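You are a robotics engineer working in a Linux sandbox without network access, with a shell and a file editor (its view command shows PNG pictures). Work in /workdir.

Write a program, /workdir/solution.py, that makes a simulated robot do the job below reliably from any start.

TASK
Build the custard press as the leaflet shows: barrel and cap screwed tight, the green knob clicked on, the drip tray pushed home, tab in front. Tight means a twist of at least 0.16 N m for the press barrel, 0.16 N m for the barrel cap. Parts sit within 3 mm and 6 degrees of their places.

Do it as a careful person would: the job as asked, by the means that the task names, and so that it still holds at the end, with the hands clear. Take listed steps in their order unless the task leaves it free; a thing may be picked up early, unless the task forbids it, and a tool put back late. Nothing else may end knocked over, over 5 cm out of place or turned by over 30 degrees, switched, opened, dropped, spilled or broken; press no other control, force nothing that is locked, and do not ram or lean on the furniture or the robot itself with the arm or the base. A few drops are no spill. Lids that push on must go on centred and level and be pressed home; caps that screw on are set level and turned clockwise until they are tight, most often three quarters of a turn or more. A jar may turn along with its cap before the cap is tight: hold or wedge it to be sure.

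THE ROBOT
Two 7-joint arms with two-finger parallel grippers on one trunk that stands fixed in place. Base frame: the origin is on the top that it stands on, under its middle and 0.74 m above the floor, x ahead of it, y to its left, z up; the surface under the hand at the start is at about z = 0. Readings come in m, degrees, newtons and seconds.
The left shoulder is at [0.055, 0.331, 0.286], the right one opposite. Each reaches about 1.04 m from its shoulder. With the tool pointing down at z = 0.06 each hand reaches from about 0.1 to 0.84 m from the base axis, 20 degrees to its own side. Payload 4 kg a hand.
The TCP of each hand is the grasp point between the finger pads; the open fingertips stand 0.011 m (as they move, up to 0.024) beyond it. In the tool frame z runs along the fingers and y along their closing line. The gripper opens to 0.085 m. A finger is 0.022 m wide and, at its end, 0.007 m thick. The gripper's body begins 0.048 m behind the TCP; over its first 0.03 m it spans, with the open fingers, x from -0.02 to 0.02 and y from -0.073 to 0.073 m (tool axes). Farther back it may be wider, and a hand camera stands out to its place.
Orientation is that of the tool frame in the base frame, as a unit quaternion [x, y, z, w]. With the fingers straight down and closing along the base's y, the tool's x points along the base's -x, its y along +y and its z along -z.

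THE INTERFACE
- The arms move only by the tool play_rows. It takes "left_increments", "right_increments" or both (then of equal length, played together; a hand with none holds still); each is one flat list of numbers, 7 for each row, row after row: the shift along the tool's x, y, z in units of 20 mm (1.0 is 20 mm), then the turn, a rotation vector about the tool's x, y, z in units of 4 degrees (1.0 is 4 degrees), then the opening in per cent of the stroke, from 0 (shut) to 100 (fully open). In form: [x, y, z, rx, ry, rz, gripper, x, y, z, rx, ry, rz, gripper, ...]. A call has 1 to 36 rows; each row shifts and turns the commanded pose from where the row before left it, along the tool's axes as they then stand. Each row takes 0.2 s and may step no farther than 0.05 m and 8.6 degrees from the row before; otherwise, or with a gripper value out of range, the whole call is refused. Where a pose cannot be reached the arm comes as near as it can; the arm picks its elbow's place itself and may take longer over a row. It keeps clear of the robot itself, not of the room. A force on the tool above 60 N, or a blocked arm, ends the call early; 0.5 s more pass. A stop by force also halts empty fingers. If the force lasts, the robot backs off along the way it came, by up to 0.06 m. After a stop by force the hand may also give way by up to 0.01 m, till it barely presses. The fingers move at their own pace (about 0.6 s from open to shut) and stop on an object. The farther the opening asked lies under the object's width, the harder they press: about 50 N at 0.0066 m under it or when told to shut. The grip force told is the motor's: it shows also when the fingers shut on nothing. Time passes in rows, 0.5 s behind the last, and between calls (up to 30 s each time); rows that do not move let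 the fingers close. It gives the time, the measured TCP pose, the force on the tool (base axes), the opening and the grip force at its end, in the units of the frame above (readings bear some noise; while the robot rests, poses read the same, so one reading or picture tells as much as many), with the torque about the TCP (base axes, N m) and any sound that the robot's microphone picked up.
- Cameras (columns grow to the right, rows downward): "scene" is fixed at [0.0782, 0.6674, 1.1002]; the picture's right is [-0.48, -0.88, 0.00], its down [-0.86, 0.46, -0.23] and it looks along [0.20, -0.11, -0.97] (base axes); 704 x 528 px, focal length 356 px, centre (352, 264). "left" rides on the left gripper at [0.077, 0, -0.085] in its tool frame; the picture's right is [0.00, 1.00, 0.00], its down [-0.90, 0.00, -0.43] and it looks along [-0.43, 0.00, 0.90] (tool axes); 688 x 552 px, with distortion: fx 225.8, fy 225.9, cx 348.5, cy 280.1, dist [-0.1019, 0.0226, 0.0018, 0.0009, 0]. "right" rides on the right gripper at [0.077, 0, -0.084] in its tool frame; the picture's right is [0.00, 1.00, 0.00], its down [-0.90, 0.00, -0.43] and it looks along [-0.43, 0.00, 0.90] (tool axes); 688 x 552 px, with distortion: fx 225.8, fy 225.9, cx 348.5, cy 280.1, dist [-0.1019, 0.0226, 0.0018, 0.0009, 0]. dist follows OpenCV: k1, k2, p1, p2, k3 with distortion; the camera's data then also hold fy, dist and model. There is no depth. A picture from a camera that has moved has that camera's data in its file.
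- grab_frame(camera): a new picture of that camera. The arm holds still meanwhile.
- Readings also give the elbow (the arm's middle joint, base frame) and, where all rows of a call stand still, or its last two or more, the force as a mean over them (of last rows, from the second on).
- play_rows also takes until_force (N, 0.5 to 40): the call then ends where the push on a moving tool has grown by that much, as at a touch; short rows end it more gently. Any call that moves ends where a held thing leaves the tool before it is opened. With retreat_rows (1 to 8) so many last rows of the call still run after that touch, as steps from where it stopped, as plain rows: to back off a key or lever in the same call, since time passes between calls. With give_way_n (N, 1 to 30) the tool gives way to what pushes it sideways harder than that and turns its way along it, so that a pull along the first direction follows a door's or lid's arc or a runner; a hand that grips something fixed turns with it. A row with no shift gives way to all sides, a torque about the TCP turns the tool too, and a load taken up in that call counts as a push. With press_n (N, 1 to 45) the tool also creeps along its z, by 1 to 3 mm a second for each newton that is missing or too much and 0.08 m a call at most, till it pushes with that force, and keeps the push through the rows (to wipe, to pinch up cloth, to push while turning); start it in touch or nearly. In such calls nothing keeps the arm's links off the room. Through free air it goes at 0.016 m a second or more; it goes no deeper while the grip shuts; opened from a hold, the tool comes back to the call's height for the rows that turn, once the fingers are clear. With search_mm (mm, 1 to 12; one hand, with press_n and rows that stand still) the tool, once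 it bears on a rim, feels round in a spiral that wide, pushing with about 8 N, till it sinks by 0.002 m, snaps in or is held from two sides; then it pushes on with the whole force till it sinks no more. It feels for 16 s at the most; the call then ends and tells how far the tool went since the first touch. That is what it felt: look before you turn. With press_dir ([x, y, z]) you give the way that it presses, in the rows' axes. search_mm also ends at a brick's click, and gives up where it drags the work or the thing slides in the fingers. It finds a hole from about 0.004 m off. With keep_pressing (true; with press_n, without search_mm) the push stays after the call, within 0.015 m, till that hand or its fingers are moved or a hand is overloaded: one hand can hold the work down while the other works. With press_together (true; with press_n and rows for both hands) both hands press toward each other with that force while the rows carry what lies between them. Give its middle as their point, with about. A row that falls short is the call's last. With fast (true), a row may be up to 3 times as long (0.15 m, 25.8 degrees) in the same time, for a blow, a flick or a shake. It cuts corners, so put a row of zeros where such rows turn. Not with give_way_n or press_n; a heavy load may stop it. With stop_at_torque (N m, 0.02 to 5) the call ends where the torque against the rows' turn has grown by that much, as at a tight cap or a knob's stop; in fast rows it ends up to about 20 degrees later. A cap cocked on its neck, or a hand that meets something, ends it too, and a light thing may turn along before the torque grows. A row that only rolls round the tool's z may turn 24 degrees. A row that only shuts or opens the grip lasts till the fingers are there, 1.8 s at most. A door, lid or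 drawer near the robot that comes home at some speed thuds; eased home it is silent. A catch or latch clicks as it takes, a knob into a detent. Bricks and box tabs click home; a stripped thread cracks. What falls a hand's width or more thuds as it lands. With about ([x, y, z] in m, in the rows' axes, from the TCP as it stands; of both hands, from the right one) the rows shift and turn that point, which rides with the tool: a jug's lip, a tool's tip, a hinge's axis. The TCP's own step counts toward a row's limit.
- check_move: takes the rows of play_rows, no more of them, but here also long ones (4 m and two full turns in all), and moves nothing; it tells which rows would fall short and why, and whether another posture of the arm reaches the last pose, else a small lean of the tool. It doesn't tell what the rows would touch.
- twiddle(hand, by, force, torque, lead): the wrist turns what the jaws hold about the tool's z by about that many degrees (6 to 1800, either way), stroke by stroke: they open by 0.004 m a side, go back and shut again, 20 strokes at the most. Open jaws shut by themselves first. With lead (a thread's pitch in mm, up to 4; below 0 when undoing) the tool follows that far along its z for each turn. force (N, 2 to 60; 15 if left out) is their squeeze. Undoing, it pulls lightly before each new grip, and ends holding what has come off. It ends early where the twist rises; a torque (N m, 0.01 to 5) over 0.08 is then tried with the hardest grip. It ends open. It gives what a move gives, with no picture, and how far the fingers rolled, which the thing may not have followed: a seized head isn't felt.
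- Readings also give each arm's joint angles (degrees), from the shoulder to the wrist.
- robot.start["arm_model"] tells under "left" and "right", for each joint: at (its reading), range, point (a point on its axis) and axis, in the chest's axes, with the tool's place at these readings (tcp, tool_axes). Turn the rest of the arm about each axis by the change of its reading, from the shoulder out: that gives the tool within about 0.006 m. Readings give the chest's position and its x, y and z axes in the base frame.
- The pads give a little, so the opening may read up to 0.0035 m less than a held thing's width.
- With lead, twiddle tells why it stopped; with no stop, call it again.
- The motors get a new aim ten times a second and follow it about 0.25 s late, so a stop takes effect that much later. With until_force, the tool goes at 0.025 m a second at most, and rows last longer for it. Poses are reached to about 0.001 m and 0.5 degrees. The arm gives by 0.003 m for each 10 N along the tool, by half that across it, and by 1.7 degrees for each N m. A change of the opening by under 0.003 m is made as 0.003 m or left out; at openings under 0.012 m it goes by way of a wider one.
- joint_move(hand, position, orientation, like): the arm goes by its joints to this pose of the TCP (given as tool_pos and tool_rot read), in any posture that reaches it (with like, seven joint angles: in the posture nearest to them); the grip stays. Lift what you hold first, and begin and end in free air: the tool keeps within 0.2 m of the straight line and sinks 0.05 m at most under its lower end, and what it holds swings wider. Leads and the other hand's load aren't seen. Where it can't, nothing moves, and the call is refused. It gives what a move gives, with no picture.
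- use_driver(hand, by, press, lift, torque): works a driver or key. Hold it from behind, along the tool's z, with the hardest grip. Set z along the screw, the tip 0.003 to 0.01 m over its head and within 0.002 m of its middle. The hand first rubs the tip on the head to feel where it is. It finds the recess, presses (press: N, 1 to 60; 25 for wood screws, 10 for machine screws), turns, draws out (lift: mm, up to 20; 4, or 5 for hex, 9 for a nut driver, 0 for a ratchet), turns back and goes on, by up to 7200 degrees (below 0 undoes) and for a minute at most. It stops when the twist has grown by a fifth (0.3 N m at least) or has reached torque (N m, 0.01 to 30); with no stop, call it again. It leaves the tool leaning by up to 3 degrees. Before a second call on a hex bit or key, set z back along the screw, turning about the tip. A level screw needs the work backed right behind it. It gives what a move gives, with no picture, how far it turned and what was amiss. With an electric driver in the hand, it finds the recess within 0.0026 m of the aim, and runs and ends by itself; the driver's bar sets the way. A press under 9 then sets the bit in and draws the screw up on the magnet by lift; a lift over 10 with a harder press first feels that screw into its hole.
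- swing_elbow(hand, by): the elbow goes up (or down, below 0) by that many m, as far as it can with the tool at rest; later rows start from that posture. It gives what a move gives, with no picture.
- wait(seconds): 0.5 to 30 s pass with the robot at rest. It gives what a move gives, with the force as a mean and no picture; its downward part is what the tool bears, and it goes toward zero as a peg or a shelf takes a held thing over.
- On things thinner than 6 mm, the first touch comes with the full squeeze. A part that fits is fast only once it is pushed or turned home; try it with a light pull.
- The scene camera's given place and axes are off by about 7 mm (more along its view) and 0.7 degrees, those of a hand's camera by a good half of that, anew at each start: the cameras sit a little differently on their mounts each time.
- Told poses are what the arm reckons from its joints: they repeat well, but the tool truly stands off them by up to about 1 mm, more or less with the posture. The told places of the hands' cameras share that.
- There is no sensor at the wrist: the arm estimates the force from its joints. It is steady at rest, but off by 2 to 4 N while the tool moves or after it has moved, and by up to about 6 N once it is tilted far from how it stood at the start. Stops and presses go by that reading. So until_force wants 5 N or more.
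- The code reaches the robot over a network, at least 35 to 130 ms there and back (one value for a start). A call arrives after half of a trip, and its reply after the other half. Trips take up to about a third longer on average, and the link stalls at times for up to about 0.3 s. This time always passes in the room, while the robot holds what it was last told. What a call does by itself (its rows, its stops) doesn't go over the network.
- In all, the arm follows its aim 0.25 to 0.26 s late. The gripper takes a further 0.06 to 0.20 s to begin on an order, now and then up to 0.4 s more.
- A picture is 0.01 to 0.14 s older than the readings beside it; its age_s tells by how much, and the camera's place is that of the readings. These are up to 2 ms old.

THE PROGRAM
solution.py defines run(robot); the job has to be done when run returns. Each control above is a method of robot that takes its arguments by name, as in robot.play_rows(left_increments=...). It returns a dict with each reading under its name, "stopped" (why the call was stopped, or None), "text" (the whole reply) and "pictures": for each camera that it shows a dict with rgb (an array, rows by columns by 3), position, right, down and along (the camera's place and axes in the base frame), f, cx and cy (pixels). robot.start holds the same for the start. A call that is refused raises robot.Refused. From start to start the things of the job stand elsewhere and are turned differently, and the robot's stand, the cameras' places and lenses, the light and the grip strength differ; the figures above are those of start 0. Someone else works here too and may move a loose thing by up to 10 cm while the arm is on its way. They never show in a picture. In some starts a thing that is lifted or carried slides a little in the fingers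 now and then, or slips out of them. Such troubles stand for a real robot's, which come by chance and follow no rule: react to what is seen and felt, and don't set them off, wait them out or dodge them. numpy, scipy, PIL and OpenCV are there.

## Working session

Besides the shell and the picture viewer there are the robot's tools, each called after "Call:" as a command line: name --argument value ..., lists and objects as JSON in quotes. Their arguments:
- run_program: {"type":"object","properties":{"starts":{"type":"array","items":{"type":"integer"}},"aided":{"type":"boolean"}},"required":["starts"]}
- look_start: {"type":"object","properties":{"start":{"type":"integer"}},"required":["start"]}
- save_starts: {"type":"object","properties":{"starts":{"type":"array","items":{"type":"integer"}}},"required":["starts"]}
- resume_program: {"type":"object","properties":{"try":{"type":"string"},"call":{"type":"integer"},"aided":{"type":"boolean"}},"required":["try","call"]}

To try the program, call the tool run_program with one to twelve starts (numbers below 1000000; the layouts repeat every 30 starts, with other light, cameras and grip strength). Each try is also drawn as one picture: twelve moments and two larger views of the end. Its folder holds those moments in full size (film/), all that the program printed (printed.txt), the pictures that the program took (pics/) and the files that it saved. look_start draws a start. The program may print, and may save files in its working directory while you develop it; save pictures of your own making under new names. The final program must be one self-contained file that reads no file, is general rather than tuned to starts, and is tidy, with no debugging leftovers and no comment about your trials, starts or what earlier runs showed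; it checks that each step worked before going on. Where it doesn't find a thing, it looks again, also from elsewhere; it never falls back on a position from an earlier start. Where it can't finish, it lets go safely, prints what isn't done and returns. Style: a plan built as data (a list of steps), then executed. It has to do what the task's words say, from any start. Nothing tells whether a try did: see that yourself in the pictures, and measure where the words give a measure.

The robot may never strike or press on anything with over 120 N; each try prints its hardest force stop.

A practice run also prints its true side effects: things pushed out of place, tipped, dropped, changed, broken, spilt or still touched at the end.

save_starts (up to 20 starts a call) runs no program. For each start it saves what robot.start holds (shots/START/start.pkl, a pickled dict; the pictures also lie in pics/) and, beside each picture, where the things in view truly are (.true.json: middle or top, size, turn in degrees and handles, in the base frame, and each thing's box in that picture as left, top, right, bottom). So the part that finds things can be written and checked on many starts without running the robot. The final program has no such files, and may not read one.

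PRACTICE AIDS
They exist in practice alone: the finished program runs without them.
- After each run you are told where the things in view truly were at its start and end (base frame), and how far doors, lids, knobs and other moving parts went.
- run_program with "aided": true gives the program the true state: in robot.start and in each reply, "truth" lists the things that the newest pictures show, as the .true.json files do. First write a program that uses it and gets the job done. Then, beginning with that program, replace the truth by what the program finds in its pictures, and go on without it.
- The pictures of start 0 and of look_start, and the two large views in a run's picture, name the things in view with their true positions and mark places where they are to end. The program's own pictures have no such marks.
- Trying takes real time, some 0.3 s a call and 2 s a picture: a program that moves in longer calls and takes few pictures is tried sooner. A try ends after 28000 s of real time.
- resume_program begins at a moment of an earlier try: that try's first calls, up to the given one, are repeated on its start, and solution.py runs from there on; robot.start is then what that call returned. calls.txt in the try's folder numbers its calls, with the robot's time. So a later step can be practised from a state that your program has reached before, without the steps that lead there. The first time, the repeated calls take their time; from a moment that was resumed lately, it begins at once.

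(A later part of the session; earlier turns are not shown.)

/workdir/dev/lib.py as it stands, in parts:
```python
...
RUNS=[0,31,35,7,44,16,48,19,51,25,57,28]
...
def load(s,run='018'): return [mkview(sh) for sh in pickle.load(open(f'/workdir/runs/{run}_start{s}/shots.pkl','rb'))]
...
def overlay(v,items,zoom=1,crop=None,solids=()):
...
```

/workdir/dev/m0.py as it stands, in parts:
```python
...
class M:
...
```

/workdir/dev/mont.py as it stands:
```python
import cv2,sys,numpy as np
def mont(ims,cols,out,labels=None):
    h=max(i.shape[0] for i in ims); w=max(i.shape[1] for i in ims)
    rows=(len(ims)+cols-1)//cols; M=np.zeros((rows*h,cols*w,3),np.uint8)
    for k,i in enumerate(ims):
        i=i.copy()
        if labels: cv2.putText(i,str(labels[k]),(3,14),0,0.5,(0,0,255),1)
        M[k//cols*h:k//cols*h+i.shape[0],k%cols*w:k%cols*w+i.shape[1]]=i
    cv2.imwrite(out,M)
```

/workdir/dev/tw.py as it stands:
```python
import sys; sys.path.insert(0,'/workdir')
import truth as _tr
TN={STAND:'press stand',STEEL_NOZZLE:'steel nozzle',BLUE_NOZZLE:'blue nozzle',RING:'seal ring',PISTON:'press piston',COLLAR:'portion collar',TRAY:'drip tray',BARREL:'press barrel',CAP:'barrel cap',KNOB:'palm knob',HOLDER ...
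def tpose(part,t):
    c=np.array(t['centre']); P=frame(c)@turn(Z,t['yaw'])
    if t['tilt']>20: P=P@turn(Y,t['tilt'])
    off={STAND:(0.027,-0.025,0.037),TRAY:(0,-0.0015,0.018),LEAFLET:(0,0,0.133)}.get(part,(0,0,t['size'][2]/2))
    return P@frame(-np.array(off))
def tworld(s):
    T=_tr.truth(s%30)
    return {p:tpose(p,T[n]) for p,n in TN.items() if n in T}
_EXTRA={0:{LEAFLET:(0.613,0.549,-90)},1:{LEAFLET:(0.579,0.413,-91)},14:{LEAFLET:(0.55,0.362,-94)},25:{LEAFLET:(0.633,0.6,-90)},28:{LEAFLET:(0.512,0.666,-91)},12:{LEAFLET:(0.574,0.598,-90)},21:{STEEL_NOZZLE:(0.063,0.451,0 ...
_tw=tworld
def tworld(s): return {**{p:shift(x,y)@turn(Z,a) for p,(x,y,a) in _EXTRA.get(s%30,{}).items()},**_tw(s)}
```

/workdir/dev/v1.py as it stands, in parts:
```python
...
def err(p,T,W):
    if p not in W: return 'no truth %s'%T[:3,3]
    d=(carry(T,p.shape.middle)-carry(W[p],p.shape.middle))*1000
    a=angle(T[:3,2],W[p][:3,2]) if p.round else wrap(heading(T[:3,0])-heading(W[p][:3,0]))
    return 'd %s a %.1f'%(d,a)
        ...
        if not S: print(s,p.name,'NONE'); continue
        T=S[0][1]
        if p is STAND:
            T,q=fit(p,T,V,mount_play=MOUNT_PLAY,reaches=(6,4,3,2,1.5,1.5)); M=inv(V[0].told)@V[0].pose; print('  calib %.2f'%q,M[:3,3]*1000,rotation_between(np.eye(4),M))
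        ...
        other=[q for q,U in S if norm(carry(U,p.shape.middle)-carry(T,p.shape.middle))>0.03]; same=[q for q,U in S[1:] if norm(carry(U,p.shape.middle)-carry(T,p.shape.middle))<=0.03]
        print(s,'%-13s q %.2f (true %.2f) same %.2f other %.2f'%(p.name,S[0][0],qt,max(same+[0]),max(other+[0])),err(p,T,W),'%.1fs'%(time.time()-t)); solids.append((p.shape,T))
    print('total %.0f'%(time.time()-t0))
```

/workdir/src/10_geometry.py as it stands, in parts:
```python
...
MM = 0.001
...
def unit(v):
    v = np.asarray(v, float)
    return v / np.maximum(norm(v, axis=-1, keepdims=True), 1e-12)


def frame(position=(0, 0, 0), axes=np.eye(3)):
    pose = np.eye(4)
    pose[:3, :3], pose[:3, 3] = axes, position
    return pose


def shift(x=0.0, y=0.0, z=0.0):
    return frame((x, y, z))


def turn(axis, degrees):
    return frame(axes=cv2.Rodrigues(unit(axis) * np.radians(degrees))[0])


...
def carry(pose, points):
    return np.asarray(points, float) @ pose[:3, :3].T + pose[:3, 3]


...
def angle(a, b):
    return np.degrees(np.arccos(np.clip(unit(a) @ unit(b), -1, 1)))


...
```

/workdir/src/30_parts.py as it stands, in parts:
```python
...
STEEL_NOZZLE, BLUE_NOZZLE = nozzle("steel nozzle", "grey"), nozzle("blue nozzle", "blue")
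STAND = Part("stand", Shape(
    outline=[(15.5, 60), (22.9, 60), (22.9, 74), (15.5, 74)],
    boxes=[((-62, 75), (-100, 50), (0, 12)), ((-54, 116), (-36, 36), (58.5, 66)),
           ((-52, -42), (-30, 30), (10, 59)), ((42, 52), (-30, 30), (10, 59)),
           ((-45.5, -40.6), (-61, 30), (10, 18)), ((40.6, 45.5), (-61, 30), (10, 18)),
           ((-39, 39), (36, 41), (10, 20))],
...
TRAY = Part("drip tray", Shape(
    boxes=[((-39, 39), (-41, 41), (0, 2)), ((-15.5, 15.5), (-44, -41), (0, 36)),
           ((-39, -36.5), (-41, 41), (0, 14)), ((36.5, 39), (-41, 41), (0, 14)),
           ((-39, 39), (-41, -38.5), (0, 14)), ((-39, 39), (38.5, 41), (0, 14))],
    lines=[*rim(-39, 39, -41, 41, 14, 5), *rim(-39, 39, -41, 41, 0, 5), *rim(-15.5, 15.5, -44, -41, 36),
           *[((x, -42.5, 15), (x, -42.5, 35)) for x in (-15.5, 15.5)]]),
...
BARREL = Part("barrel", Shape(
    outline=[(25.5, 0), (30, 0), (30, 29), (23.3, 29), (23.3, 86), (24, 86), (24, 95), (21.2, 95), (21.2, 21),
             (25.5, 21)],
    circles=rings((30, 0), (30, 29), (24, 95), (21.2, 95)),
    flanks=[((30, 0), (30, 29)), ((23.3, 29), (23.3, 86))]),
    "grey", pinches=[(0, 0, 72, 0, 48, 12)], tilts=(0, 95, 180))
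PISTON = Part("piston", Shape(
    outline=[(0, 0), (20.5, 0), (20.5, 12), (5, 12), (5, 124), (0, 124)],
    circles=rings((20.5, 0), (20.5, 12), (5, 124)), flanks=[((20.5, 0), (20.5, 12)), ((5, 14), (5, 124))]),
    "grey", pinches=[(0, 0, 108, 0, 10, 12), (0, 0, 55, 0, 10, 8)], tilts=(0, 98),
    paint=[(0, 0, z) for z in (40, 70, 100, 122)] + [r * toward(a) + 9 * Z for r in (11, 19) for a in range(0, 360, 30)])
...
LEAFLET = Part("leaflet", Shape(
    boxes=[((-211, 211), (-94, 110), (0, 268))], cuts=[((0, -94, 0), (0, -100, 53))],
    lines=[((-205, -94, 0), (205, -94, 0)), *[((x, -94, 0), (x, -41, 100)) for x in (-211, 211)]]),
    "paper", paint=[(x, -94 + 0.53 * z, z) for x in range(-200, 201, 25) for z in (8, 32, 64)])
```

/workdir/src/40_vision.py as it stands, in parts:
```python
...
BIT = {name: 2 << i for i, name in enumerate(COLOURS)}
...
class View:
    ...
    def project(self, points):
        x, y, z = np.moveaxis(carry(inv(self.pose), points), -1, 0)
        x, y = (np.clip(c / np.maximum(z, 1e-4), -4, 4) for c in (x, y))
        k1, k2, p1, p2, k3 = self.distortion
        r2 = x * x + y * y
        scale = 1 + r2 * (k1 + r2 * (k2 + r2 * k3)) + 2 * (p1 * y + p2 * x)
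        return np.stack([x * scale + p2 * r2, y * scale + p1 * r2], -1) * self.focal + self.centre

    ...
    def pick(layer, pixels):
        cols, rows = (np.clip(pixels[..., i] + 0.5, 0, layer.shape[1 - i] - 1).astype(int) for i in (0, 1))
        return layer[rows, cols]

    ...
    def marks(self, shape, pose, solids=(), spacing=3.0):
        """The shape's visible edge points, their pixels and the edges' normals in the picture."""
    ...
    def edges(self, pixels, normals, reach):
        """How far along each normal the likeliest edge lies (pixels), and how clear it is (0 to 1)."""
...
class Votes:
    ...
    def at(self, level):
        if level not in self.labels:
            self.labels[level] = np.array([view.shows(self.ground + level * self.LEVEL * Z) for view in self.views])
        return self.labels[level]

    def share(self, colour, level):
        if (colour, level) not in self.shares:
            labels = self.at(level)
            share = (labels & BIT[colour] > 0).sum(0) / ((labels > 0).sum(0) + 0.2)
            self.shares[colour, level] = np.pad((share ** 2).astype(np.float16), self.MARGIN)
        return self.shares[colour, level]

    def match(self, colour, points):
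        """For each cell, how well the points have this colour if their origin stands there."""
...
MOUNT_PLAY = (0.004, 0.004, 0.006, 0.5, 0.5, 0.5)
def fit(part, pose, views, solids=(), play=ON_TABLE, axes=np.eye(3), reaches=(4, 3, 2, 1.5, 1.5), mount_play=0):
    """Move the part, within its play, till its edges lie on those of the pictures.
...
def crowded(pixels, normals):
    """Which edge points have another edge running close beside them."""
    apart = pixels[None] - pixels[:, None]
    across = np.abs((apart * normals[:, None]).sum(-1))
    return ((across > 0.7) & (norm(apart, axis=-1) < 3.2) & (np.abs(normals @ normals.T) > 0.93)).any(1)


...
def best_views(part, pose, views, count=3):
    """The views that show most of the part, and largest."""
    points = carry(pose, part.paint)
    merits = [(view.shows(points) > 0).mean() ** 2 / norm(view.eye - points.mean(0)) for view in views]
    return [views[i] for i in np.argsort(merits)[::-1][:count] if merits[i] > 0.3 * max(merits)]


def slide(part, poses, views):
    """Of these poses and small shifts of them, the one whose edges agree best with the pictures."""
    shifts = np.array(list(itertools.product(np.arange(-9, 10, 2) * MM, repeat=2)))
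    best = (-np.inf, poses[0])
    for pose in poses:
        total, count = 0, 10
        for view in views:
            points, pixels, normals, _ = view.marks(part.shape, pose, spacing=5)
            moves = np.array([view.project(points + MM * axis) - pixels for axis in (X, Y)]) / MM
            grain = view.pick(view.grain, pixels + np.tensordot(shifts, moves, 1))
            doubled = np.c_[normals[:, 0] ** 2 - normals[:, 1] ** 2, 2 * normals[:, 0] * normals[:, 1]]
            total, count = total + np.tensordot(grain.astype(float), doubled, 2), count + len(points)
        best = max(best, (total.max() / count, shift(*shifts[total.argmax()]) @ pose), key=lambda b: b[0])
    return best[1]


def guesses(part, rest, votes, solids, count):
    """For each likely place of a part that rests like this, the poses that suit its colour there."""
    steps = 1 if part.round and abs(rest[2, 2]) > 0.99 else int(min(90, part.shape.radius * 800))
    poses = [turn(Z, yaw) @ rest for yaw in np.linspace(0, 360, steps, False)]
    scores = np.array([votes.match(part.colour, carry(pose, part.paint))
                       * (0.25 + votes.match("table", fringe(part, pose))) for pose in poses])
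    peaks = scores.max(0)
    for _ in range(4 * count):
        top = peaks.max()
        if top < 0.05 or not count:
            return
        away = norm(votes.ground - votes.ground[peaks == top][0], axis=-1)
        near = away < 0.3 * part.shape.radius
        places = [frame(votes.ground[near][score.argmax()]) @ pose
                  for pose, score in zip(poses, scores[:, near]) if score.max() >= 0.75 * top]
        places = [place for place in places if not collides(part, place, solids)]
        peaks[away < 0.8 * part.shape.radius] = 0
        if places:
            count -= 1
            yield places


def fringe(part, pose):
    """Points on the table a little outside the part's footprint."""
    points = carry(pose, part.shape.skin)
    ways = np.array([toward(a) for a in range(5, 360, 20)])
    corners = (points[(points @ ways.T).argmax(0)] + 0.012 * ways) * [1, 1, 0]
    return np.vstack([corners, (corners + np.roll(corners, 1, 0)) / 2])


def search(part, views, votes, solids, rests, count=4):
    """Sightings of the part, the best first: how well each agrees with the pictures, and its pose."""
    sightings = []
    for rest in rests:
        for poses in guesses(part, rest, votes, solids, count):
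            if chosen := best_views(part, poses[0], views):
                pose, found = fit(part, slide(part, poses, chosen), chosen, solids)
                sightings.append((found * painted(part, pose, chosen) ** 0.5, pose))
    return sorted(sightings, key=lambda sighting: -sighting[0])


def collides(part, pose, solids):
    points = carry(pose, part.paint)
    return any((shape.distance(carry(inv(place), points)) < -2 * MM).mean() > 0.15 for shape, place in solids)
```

View /workdir/v/a.png

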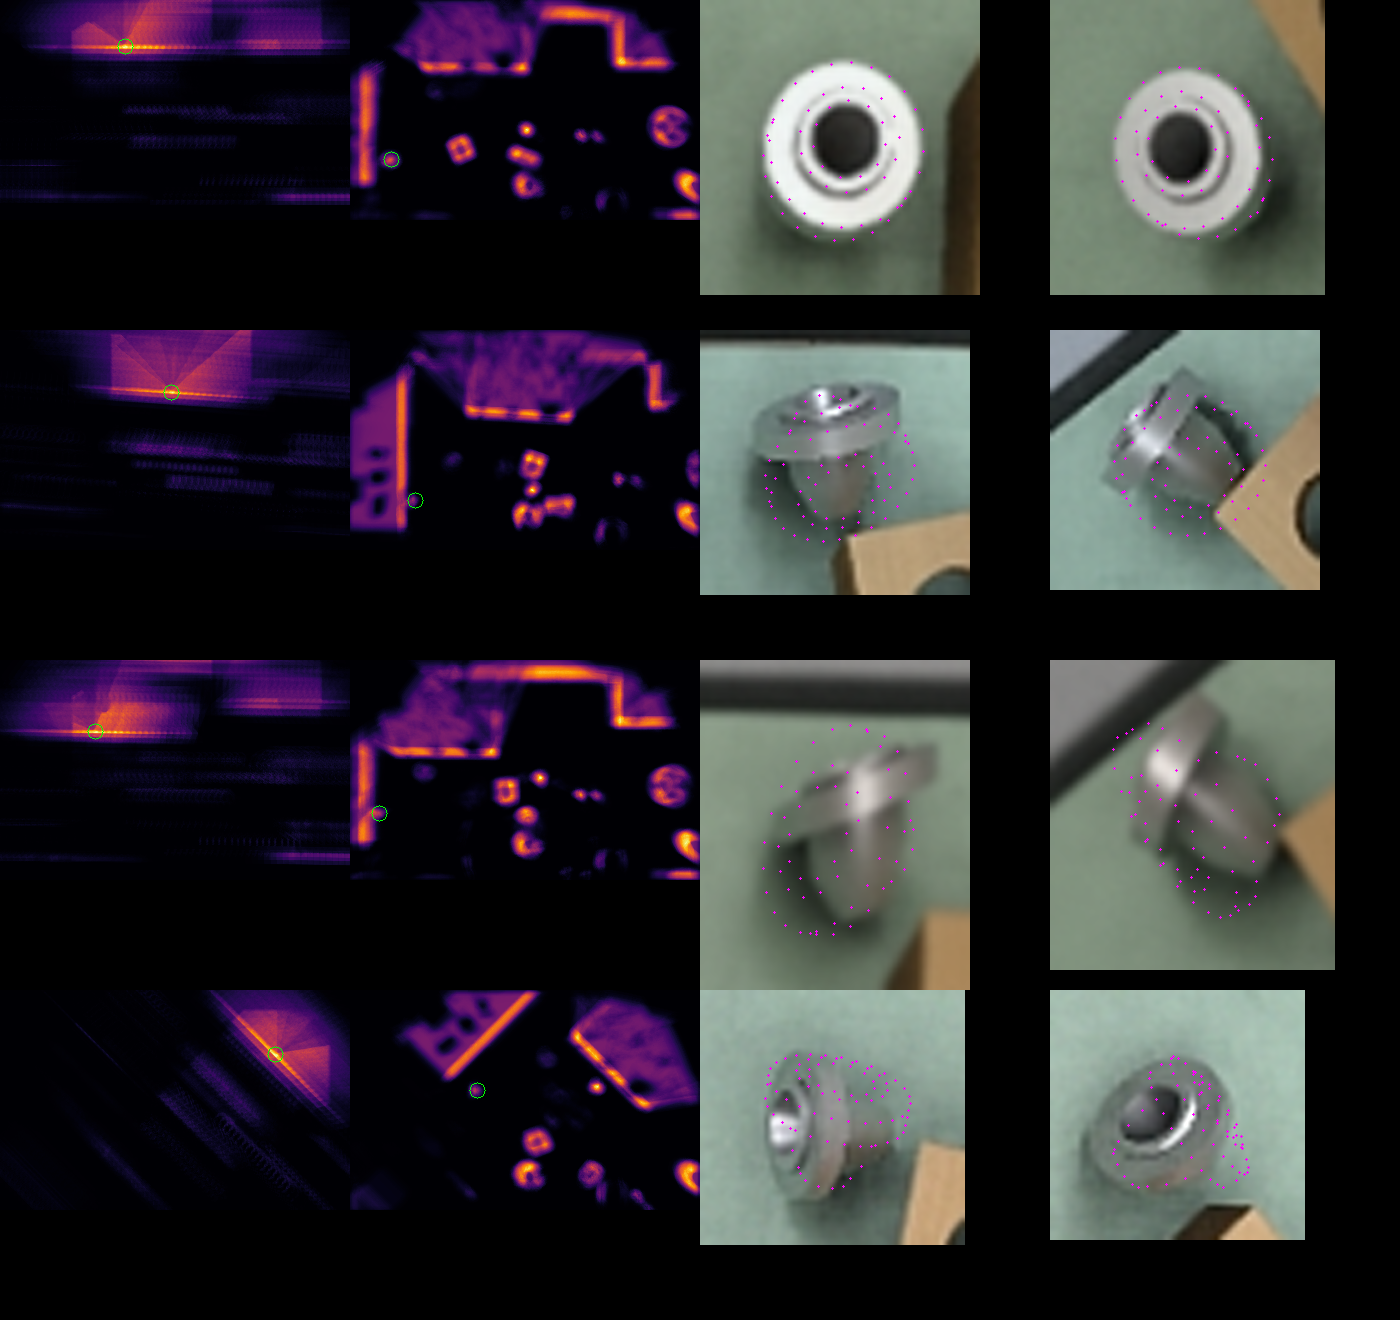

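```bash
cd /workdir && python - <<'E'
p='/workdir/src/40_vision.py'; s=open(p).read()
s=s.replace('''            share = (labels & BIT[colour] > 0).sum(0) / ((labels > 0).sum(0) + 0.2)
            self.shares[colour, level] = np.pad((share ** 2).astype(np.float16), self.MARGIN)
        return self.shares[colour, level]
''','''            hits = (labels & BIT[colour] > 0).sum(0)
            share = hits > 0 if colour == "table" else (hits / ((labels > 0).sum(0) + 0.2)) ** 2
            self.shares[colour, level] = np.pad(share.astype(np.float16), self.MARGIN)
        return self.shares[colour, level]

    @cached_property
    def table(self):
        """The cells within the outline of the table."""
        green = (self.at(0) & BIT["table"] > 0).any(0).astype(np.uint8)
        mask, cells = np.zeros_like(green), cv2.findNonZero(cv2.morphologyEx(green, cv2.MORPH_OPEN, np.ones((7, 7))))
        return (mask if cells is None else cv2.fillConvexPoly(mask, cv2.convexHull(cells), 1)) > 0
''')
s=s.replace('''* (0.25 + votes.match("table", fringe(part, pose))) for pose in poses])
    peaks = scores.max(0)
''','''* (0.1 + votes.match("table", fringe(part, pose)) ** 2) for pose in poses])
    peaks = scores.max(0) * np.where(votes.table | (part is LEAFLET), 1, 0.2)
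''')
s=s.replace("if top < 0.05 or","if top < 0.02 or")
s=s.replace('''        away = norm(votes.ground - votes.ground[peaks == top][0], axis=-1)
        near = away < 0.3 * part.shape.radius
        places = [frame(votes.ground[near][score.argmax()]) @ pose
                  for pose, score in zip(poses, scores[:, near]) if score.max() >= 0.75 * top]
''','''        away = norm(votes.ground - votes.ground[peaks == top][0], axis=-1)
        near = away < 0.3 * part.shape.radius
        places = [frame(votes.ground[near][score.argmax()]) @ pose for pose, score in zip(poses, scores[:, near])
                  if score.max() >= 0.7 * scores[:, near].max()]
''')
open(p,'w').write(s)
p='/workdir/dev/v1.py'; s=open(p).read()
s=s.replace("        T=S[0][1]\n","        if p is LEAFLET: S=sorted(S,key=lambda a:-a[0]+norm(a[1][:3,3]-solids[-1][1][:3,3]))\n        T=S[0][1]\n")
s=s.replace("        print(s,'%-13s","        if S[0][0]<0.5 or max(other+[0])>0.3 or 'd' in err(p,T,W)[0] and norm(carry(T,p.shape.middle)-carry(W[p],p.shape.middle))>0.002 or p is STEEL_NOZZLE: print(s,'%-13s").replace("; solids.append((p.shape,T))","\n        solids.append((p.shape,T))")
s=s.replace("'%.1fs'%(time.time()-t))","'tilt %.0f'%angle(T[:3,2],Z))")
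open(p,'w').write(s)
E
python dev/v1.py 0 31 35 7 44 16 > v/1.txt & python dev/v1.py 48 19 51 25 57 28 > v/2.txt; wait; cat v/1.txt v/2.txt
```

```text
  calib 0.75 [-1.02 -1.97  0.44] [-0.69 -0.19  0.04]
0 leaflet       q 0.41 (true 0.70) same 0.00 other 0.42 d [-108.9   -35.09    0.  ] a -138.6 tilt 0
0 seal ring     q 0.14 (true 0.67) same 0.13 other 0.00 d [  85.47 -732.77    0.  ] a 0.0 tilt 0
0 barrel cap NONE
0 steel nozzle  q 0.27 (true 0.60) same 0.27 other 0.24 d [  21.39 -508.44    0.  ] a 180.0 tilt 180
total 20
  calib 0.77 [-5.09 -4.29  2.7 ] [-0.15 -0.04  0.21]
31 leaflet       q 0.74 (true 0.62) same 0.00 other 0.15 d [-0.34 -2.21  0.  ] a -0.0 tilt 0
31 seal ring     q 0.14 (true 0.72) same 0.13 other 0.00 d [  86.38 -728.63    0.  ] a 0.0 tilt 0
31 knob          q 0.58 (true 0.57) same 0.57 other 0.00 d [ 1.21 -1.67  0.  ] a 0.0 tilt 0
31 drip tray     q 0.47 (true 0.47) same 0.00 other 0.33 d [ 3.2  -0.93 -0.  ] a -0.4 tilt 0
31 barrel        q 0.44 (true 0.46) same 0.16 other 0.21 d [ 0.59 -1.26 -0.5 ] a 0.0 tilt 0
31 steel nozzle  q 0.67 (true 0.66) same 0.29 other 0.21 d [ 0.83 -1.26  0.  ] a 0.0 tilt 0
total 20
  calib 0.75 [-1.42 -1.32  3.93] [ 0.17  0.23 -0.42]
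35 stand         q 0.41 (true 0.68) same 0.00 other 0.12 d [ 1.45 -0.79  0.  ] a 0.3 tilt 0
35 leaflet       q 0.49 (true 0.62) same 0.00 other 0.15 d [  5.22 -76.92   0.  ] a 107.3 tilt 0
35 seal ring     q 0.18 (true 0.67) same 0.18 other 0.00 d [-384.57 -639.25    0.  ] a 0.0 tilt 0
35 knob          q 0.52 (true 0.53) same 0.52 other 0.00 d [ 2.49 -0.75  0.  ] a 0.0 tilt 0
35 barrel cap    q 0.73 (true 0.72) same 0.72 other 0.00 d [ 1.74 -1.5   0.  ] a 0.0 tilt 0
35 collar        q 0.55 (true 0.55) same 0.55 other 0.00 d [ 2.2  -0.75  0.  ] a 0.0 tilt 0
35 drip tray     q 0.64 (true 0.67) same 0.20 other 0.23 d [ 2.62 -1.08  0.  ] a 0.1 tilt 0
35 barrel        q 0.55 (true 0.54) same 0.19 other 0.34 d [ 2.59 -0.81 -0.5 ] a 0.0 tilt 0
35 piston        q 0.68 (true 0.68) same 0.00 other 0.22 d [ 2.25 -0.92  0.  ] a 0.0 tilt 0
35 steel nozzle  q 0.66 (true 0.66) same 0.41 other 0.27 d [ 0.68 -0.23  0.  ] a 0.0 tilt 0
total 24
  calib 0.75 [ 5.69 -2.24  7.83] [-0.19 -0.26 -0.12]
7 stand         q 0.19 (true 0.61) same 0.15 other 0.14 d [0.62 1.19 0.  ] a 0.1 tilt 0
7 seal ring     q 0.10 (true 0.59) same 0.09 other 0.00 d [ 104.87 -649.99    0.  ] a 0.0 tilt 0
7 knob          q 0.45 (true 0.46) same 0.45 other 0.00 d [0.04 1.79 0.  ] a 0.0 tilt 0
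7 drip tray     q 0.54 (true 0.54) same 0.16 other 0.36 d [0.86 1.36 0.  ] a 0.3 tilt 0
7 barrel        q 0.43 (true 0.44) same 0.14 other 0.17 d [ 0.31  1.2  -0.5 ] a 0.0 tilt 0
7 steel nozzle  q 0.30 (true 0.29) same 0.19 other 0.24 d [-1.64 -0.15  0.  ] a 0.0 tilt 0
total 25
  calib 0.77 [-0.41 -3.41  1.78] [0.15 0.11 0.18]
44 leaflet       q 0.77 (true 0.77) same 0.00 other 0.41 d [-0.51 -0.57 -0.  ] a 0.4 tilt 0
44 seal ring     q 0.13 (true 0.75) same 0.13 other 0.00 d [  99.92 -731.77    0.  ] a 0.0 tilt 0
44 barrel        q 0.51 (true 0.51) same 0.00 other 0.21 d [ 0.68 -2.14  0.27] a 1.1 tilt 95
44 steel nozzle  q 0.28 (true 0.15) same 0.20 other 0.26 d [  41.36 -470.67    0.32] a 36.7 tilt 58
total 25
  calib 0.78 [ 0.55 -1.72  0.92] [-0.33  0.07  0.03]
16 leaflet       q 0.31 (true 0.68) same 0.00 other 0.27 d [-92.    77.39   0.  ] a 178.1 tilt 0
16 seal ring     q 0.18 (true 0.73) same 0.18 other 0.00 d [-403.14 -587.44    0.  ] a 0.0 tilt 0
16 barrel cap NONE
16 steel nozzle  q 0.66 (true 0.66) same 0.66 other 0.23 d [-0.2   0.87  0.  ] a 0.0 tilt 0
total 25
  calib 0.77 [ 0.81 -1.24  6.87] [-0.19  0.37  0.16]
48 stand         q 0.41 (true 0.68) same 0.00 other 0.16 d [-0.06 -1.63 -0.  ] a 0.1 tilt 0
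48 leaflet       q 0.33 (true 0.65) same 0.00 other 0.29 d [-75.67  47.62   0.  ] a -151.2 tilt 0
48 seal ring     q 0.17 (true 0.67) same 0.17 other 0.00 d [-351.11 -628.45    0.  ] a 0.0 tilt 0
48 blue nozzle NONE
48 knob NONE
48 drip tray     q 0.41 (true 0.40) same 0.22 other 0.07 d [ 0.94 -3.87  0.  ] a 0.4 tilt 0
48 barrel        q 0.45 (true 0.46) same 0.19 other 0.21 d [ 0.1 -1.1 -0.5] a 0.0 tilt 0
48 piston        q 0.63 (true 0.64) same 0.00 other 0.29 d [-1.27 -2.05  0.  ] a 0.0 tilt 0
48 steel nozzle  q 0.25 (true 0.08) same 0.21 other 0.22 d [-197.24 -230.98    0.32] a 117.0 tilt 58
total 19
  calib 0.75 [ 0.73 -1.9   5.8 ] [-0.04  0.58  0.02]
19 stand         q 0.36 (true 0.64) same 0.18 other 0.13 d [ 0.88 -0.03  0.  ] a -0.3 tilt 0
19 seal ring     q 0.07 (true 0.62) same 0.05 other 0.00 d [ 103.18 -745.09    0.  ] a 0.0 tilt 0
19 drip tray     q 0.47 (true 0.62) same 0.00 other 0.12 d [-4.81  1.5   0.  ] a -0.4 tilt 0
19 barrel        q 0.42 (true 0.43) same 0.00 other 0.30 d [ 1.54  0.36 -0.5 ] a 0.0 tilt 0
19 steel nozzle  q 0.48 (true 0.49) same 0.24 other 0.20 d [ 0.97 -0.16  0.  ] a 0.0 tilt 0
total 22
  calib 0.76 [ 0.29 -2.23  8.62] [-0.5   0.04 -0.18]
51 stand         q 0.41 (true 0.70) same 0.23 other 0.01 d [0.3  2.11 0.  ] a -0.1 tilt 0
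51 seal ring     q 0.08 (true 0.63) same 0.08 other 0.00 d [  78.54 -710.3     0.  ] a 0.0 tilt 0
51 knob          q 0.48 (true 0.48) same 0.48 other 0.00 d [0.45 1.65 0.  ] a 0.0 tilt 0
51 collar        q 0.64 (true 0.64) same 0.64 other 0.00 d [-0.42  2.28  0.  ] a 0.0 tilt 0
51 drip tray     q 0.48 (true 0.62) same 0.00 other 0.46 d [ 0.25 -0.26  0.  ] a -2.1 tilt 0
51 barrel        q 0.51 (true 0.50) same 0.18 other 0.23 d [ 0.47  2.03 -0.5 ] a 0.0 tilt 0
51 steel nozzle  q 0.44 (true 0.44) same 0.21 other 0.23 d [-0.62  0.56  0.  ] a 0.0 tilt 0
total 22
  calib 0.79 [ 1.43 -0.07  0.77] [-0.03  0.27 -0.09]
25 stand         q 0.46 (true 0.69) same 0.00 other 0.19 d [ 0.57 -0.53  0.  ] a -0.6 tilt 0
25 leaflet       q 0.07 (true 0.65) same 0.00 other 0.19 d [-128.93 -252.53    0.  ] a -97.8 tilt 0
25 seal ring     q 0.14 (true 0.75) same 0.14 other 0.00 d [ 159.58 -679.58    0.  ] a 0.0 tilt 0
25 drip tray     q 0.52 (true 0.55) same 0.00 other 0.12 d [ 3.52 -0.57  0.  ] a -0.0 tilt 0
25 barrel        q 0.19 (true 0.23) same 0.16 other 0.15 d [-92.75 137.78   0.27] a 78.5 tilt 95
25 steel nozzle  q 0.69 (true 0.68) same 0.29 other 0.25 d [1.14 0.59 0.  ] a 0.0 tilt 0
total 26
  calib 0.77 [ 3.53 -3.2  -2.2 ] [-0.24  0.31 -0.07]
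57 stand         q 0.42 (true 0.68) same 0.21 other 0.18 d [ 0.19 -1.24  0.  ] a -0.4 tilt 0
57 leaflet       q 0.10 (true 0.77) same 0.00 other 0.14 d [-168.68  119.8    -0.  ] a -173.8 tilt 0
57 seal ring     q 0.20 (true 0.73) same 0.20 other 0.00 d [-304.96 -615.59    0.  ] a 0.0 tilt 0
57 blue nozzle NONE
57 drip tray     q 0.53 (true 0.66) same 0.39 other 0.19 d [ 1.3  -3.77  0.  ] a -0.0 tilt 0
57 piston        q 0.15 (true 0.00) same 0.00 other 0.15 d [211.18  80.79   0.  ] a 0.0 tilt 0
57 steel nozzle  q 0.42 (true 0.07) same 0.16 other 0.24 d [ 0.52 -0.7   0.32] a 86.0 tilt 58
total 24
  calib 0.75 [-1.15  3.23  8.87] [-0.27  0.14  0.  ]
28 stand         q 0.45 (true 0.63) same 0.20 other 0.11 d [0.66 0.95 0.  ] a 0.0 tilt 0
28 leaflet       q 0.47 (true 0.62) same 0.00 other 0.11 d [-56.51   4.98   0.  ] a -166.6 tilt 0
28 seal ring     q 0.12 (true 0.59) same 0.12 other 0.00 d [  88.58 -721.24    0.  ] a 0.0 tilt 0
28 barrel cap    q 0.59 (true 0.64) same 0.14 other 0.00 d [2.15 1.84 0.  ] a 180.0 tilt 180
28 drip tray     q 0.57 (true 0.57) same 0.00 other 0.12 d [1.43 2.04 0.  ] a 0.1 tilt 0
28 barrel        q 0.41 (true 0.42) same 0.15 other 0.23 d [ 0.92  1.48 -0.5 ] a 0.0 tilt 0
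28 steel nozzle  q 0.36 (true 0.10) same 0.32 other 0.35 d [  -5.8  -595.71    2.  ] a 59.0 tilt 0
total 29
```

```bash
cd /workdir && python - <<'E'
p='/workdir/src/40_vision.py'; s=open(p).read()
i=s.index('def slide'); j=s.index('def fringe')
s=s[:i]+'''def slide(part, poses, views):
    """Of these poses and small shifts of them, the one whose edges agree best with the pictures."""
    span = max(9, 80 * part.shape.radius)
    shifts = np.array(list(itertools.product(np.arange(-span, span + 1, 2) * MM, repeat=2)))
    best = (-np.inf, poses[0])
    for pose in poses:
        total = np.zeros(len(shifts))
        for view in views:
            points, pixels, normals, _ = view.marks(part.shape, pose, spacing=5)
            moves = np.array([view.project(points + MM * axis) - pixels for axis in (X, Y)]) / MM
            grain = view.pick(view.grain, pixels + np.tensordot(shifts, moves, 1))
            doubled = np.c_[normals[:, 0] ** 2 - normals[:, 1] ** 2, 2 * normals[:, 0] * normals[:, 1]]
            total += np.tensordot(grain.astype(float), doubled, 2)
        best = max(best, (total.max(), shift(*shifts[total.argmax()]) @ pose), key=lambda b: b[0])
    return best[1]


def guesses(part, rest, votes, solids):
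    """For each likely place of a part that rests like this, the poses that suit its colour there."""
    steps = 1 if part.round and abs(rest[2, 2]) > 0.99 else int(min(90, part.shape.radius * 800))
    poses = [turn(Z, yaw) @ rest for yaw in np.linspace(0, 360, steps, False)]
    scores = np.array([votes.match(part.colour, carry(pose, part.paint))
                       * (0.1 + votes.match("table", fringe(part, pose)) ** 2) for pose in poses])
    peaks = scores.max(0) * np.where(votes.table | (part is LEAFLET), 1, 0.2)
    size = int(0.6 * part.shape.radius / votes.CELL) * 2 + 1
    tops = (peaks == cv2.dilate(peaks, np.ones((size, size)))) & (peaks > 0.015)
    for spot in votes.ground[tops][np.argsort(-peaks[tops])]:
        near = norm(votes.ground - spot, axis=-1) < 0.3 * part.shape.radius
        places = [frame(votes.ground[near][score.argmax()]) @ pose for pose, score in zip(poses, scores[:, near])
                  if score.max() >= 0.7 * scores[:, near].max()]
        if places := [place for place in places if not collides(part, place, solids)]:
            yield places


'''+s[j:]
s=s.replace("for poses in guesses(part, rest, votes, solids, count):","for poses in itertools.islice(guesses(part, rest, votes, solids), count):")
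open(p,'w').write(s)
E
python - <<'E'
exec(open('/workdir/dev/lib.py').read())
ims=[]
for s,p,n in ((25,BARREL,3),(57,PISTON,3),(44,TRAY,3),(19,TRAY,3),(0,BARREL,2),(7,BARREL,2)):
    V=load(s); W=tworld(s); fit(STAND,W[STAND],V,mount_play=MOUNT_PLAY,reaches=(6,4,3,2,1.5)); T=W[p]; ch=best_views(p,T,V if p is not PISTON else V[:6],n)
    if p is not PISTON: T,q=fit(p,T,ch)
    for v in ch:
        im=overlay(v,[(p,T)],4,14); k=400/max(im.shape); ims.append(cv2.resize(im,None,fx=k,fy=k,interpolation=cv2.INTER_AREA if k<1 else cv2.INTER_LINEAR))
mont(ims,4,'/workdir/v/a.png')
E
```

```text
(no output)
```

View /workdir/v/a.png

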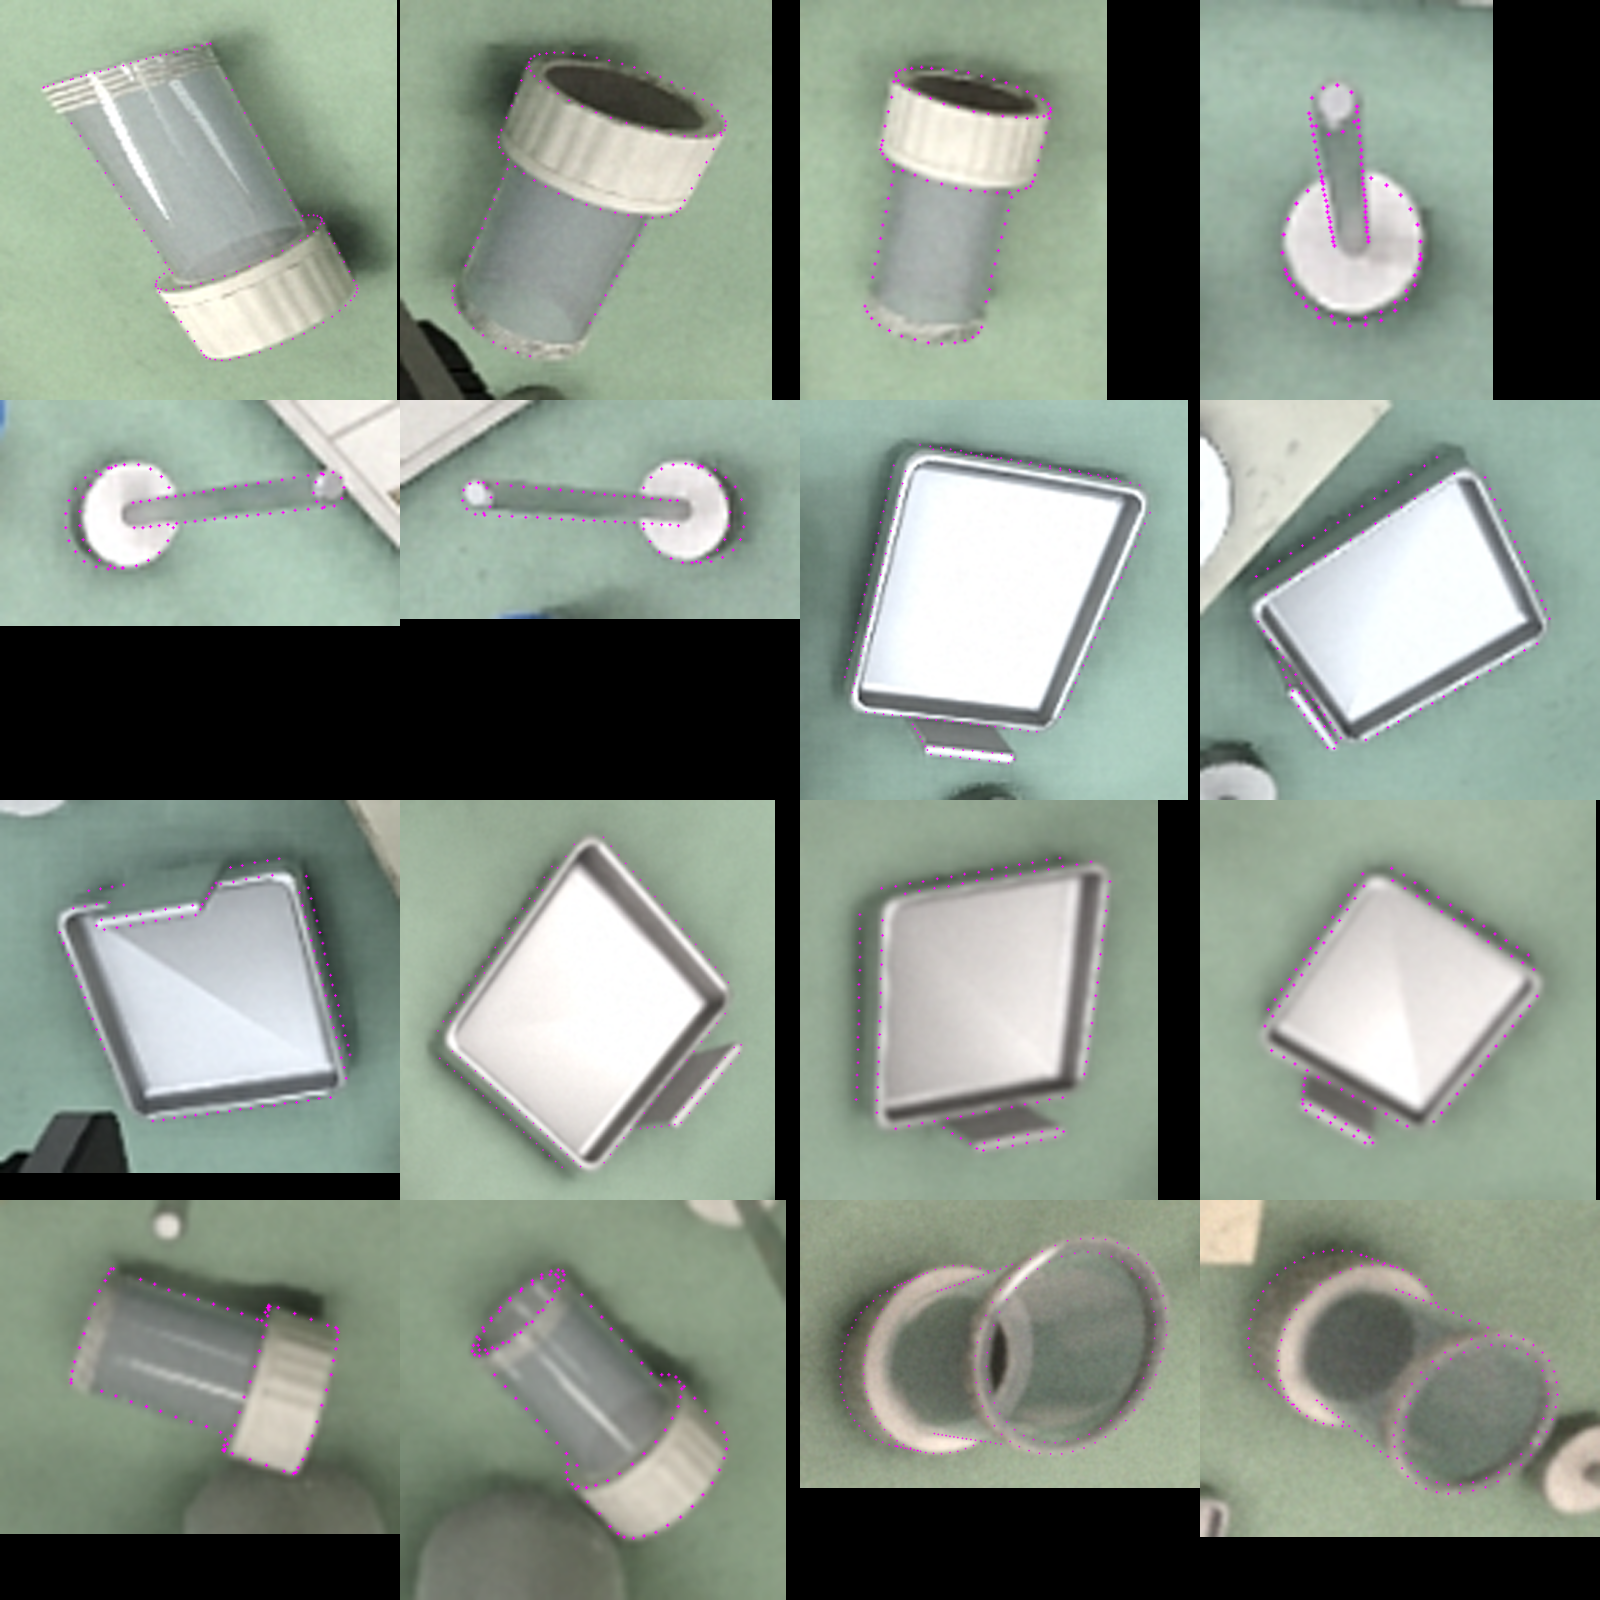

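```bash
cd /workdir && cat > dev/geo.py <<'E'
exec(open('/workdir/dev/lib.py').read())
def calibrated(s):
    V=load(s); W=tworld(s); T,q=fit(STAND,W[STAND],V,mount_play=MOUNT_PLAY,reaches=(6,4,3,2,1.5,1.5)); return V,W,T
def measure(part,items,reach=1.5,maxd=0.42):
    """items: (views, pose, solids). per mark: offsets along its two normals"""
    sh=part.shape; groups=[('c',c) for c in sh.circles]+[('l',l) for l in sh.lines]+[('f',f) for f in sh.flanks]; out=[]
    for kind,g in groups:
        A=[];b=[];w=[]
        for V,T,solids in items:
            for v in V:
                if norm(v.eye-T[:3,3])>maxd: continue
                P,px,n,_=v.marks(sh,T,solids)
                if len(P)<3: continue
                own=carry(inv(T),P)
                if kind=='c': r=own[:,:2]-g[:2]; m=(abs(norm(r,axis=1)-g[2])<1e-6)&(abs(own[:,2]-g[3])<1e-6); d1=np.c_[unit(r),0*r[:,0]]; d2=np.tile(Z,(len(P),1))
                elif kind=='l':
                    t=unit(g[1]-g[0]); m=norm(np.cross(own-g[0],t),axis=1)<1e-6; ax=[a for a in (X,Y,Z) if abs(a@t)<0.5]; d1,d2=(np.tile(a,(len(P),1)) for a in ax[:2])
                else:
                    rr=norm(own[:,:2],axis=1); k=(own[:,2]-g[0,1])/(g[1,1]-g[0,1]); m=(k>1e-3)&(k<0.999)&(abs(rr-g[0,0]-k*(g[1,0]-g[0,0]))<1e-6); d1=np.c_[unit(own[:,:2]),0*rr]; d2=0*d1
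                m&=~crowded(px,n)
                if not m.any(): continue
                off,cl=v.edges(px[m],n[m],reach)
                A.append(np.transpose([((v.project(carry(T,own[m]+d[m]*MM))-px[m])*n[m]).sum(1) for d in (d1,d2)])); b.append(off); w.append(cl)
        if not A: print(kind,(g*1000).ravel(),'none'); continue
        A,b,w=np.vstack(A),np.concatenate(b),np.concatenate(w); x=np.zeros(2)
        for _ in range(8):
            u=w/(1+((b-A@x)/0.5)**2)**2; x=np.linalg.solve((A.T*u)@A+np.eye(2)*2,(A.T*u)@b)
        print(kind,(g*1000).ravel(),'n',len(b),'clear %.2f'%w.mean(),'d',x,'mad %.2f'%np.median(abs(b-A@x)[w>0.3]) if (w>.3).any() else '')
E
cat > dev/g4.py <<'E'
exec(open('/workdir/dev/geo.py').read())
D=[calibrated(s) for s in RUNS]
measure(STAND,[(V,T,()) for V,W,T in D])
for (V,W,T),s in zip(D,RUNS):
    E=[]
    for v in V:
        U,q=fit(STAND,T,[v],reaches=(2,1.5))
        if q>0.5: E.append((U[:2,3]-T[:2,3])*1000)
    print(s,len(E),'spread',np.std(E,0),'max',np.abs(E).max().round(2),'truth',(carry(T,STAND.shape.middle)-carry(W[STAND],STAND.shape.middle))[:2]*1000)
E
python dev/g4.py
```

```text
c [ 0.   0.  22.9 74. ] n 2372 clear 0.93 d [-0.14  0.11] mad 0.19
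c [ 0.   0.  15.5 74. ] n 1571 clear 0.99 d [0.  0.5] mad 0.23
c [86.   0.  14.6 66. ] n 1475 clear 1.00 d [-0.04  0.24] mad 0.18
l [ -58. -100.    0.   71. -100.    0.] n 152 clear 0.99 d [0.86 0.13] mad 0.27
l [-58.  50.   0.  71.  50.   0.] n 221 clear 0.98 d [-0.27  0.15] mad 0.28
l [-62. -96.   0. -62.  46.   0.] n 117 clear 1.00 d [0.35 0.06] mad 0.33
l [ 75. -96.   0.  75.  46.   0.] n 193 clear 0.87 d [-0.3  0.2] mad 0.26
l [ -58. -100.   12.   71. -100.   12.] n 1902 clear 1.00 d [ 0.28 -0.33] mad 0.15
l [-58.  50.  12.  71.  50.  12.] n 867 clear 0.95 d [-0.31 -0.43] mad 0.21
l [-62. -96.  12. -62.  46.  12.] n 1218 clear 0.98 d [ 0.22 -0.75] mad 0.24
l [ 75. -96.  12.  75.  46.  12.] n 976 clear 0.92 d [-0.22 -0.72] mad 0.17
l [-50.  -36.   58.5 112.  -36.   58.5] n 522 clear 0.91 d [-0.04 -0.07] mad 0.11
l [-50.   36.   58.5 112.   36.   58.5] n 427 clear 0.95 d [-0.02  0.04] mad 0.18
l [-54.  -32.   58.5 -54.   32.   58.5] n 96 clear 0.95 d [0.2  0.03] mad 0.36
l [116.  -32.   58.5 116.   32.   58.5] n 61 clear 1.00 d [-0.21  0.01] mad 0.11
l [-50. -36.  66. 112. -36.  66.] n 2135 clear 0.76 d [-0.04 -0.  ] mad 0.14
l [-50.  36.  66. 112.  36.  66.] n 2056 clear 0.98 d [-0.06  0.24] mad 0.15
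l [-54. -32.  66. -54.  32.  66.] n 967 clear 0.98 d [0.03 0.07] mad 0.17
l [116. -32.  66. 116.  32.  66.] n 1004 clear 0.98 d [-0.05  0.31] mad 0.15
0 10 spread [0.13 0.32] max 0.67 truth [ 0.16 -0.61]
31 9 spread [0.37 0.21] max 0.92 truth [ 0.57 -1.6 ]
35 9 spread [0.58 0.36] max 1.61 truth [ 1.45 -0.79]
7 8 spread [0.19 0.36] max 0.93 truth [0.61 1.19]
44 9 spread [0.22 0.37] max 0.96 truth [-0.32 -0.76]
16 9 spread [0.44 0.46] max 1.31 truth [1.04 0.89]
48 9 spread [0.15 0.11] max 0.23 truth [-0.06 -1.63]
19 9 spread [0.32 0.2 ] max 0.89 truth [ 0.89 -0.03]
51 8 spread [0.27 0.29] max 0.73 truth [0.3  2.11]
25 10 spread [0.31 0.22] max 0.65 truth [ 0.57 -0.53]
57 9 spread [0.25 0.21] max 0.53 truth [ 0.19 -1.24]
28 9 spread [0.17 0.27] max 0.48 truth [0.66 0.96]
```

```bash
cd /workdir && python - <<'E'
exec(open('/workdir/dev/geo.py').read())
ims=[]
for s in (0,31,7,57,51,28):
    V,W,T=calibrated(s); v=V[0]; M=inv(v.told)@v.pose; print(s,M[:3,3]*1000,carry(inv(v.tool),v.told[:3,3])*1000,carry(inv(v.tool),v.eye)*1000)
    k=5; im=cv2.resize(np.clip(v.rgb[305:405,210:490,::-1].astype(float)**0.7*5.3,0,255).astype(np.uint8),None,fx=k,fy=k,interpolation=cv2.INTER_CUBIC)
    for pose,col in ((v.told,(255,255,0)),(v.pose,(255,0,255))):
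        keep=v.pose; v.pose=pose
        for sg in (1,-1):
            P=np.array([(11,42.55*sg,-20),(11,42.55*sg,11),(-11,42.55*sg,11),(-11,42.55*sg,-20),(-11,42.55*sg,11),(11,42.55*sg,11),(11,49.5*sg,11)])*MM
            P=np.vstack([np.linspace(a,b,8) for a,b in zip(P,P[1:])])
            for u in (v.project(carry(v.tool,P))-[210,305]+.5)*k-.5: cv2.circle(im,tuple(np.round(u).astype(int)),2,col,-1)
        v.pose=keep
    ims.append(np.hstack([im[:,:450],im[:,-450:]]))
mont(ims,2,'/workdir/v/a.png')
E
```

```text
0 [-1.01 -1.97  0.44] [ 76.56  -0.59 -85.43] [ 78.16  -1.61 -84.19]
31 [-5.08 -4.28  2.7 ] [ 76.56   0.82 -85.95] [ 79.26  -4.28 -81.68]
7 [ 5.71 -2.24  7.83] [ 78.04   0.2  -85.44] [ 76.7    5.89 -77.4 ]
57 [ 3.53 -3.2  -2.19] [ 76.67  -0.98 -85.74] [ 80.5    2.54 -86.34]
51 [ 0.29 -2.23  8.62] [ 78.53  -0.03 -86.07] [ 76.84   0.27 -77.33]
28 [-1.15  3.23  8.87] [ 77.73   0.37 -85.78] [ 70.99  -0.76 -79.16]
```

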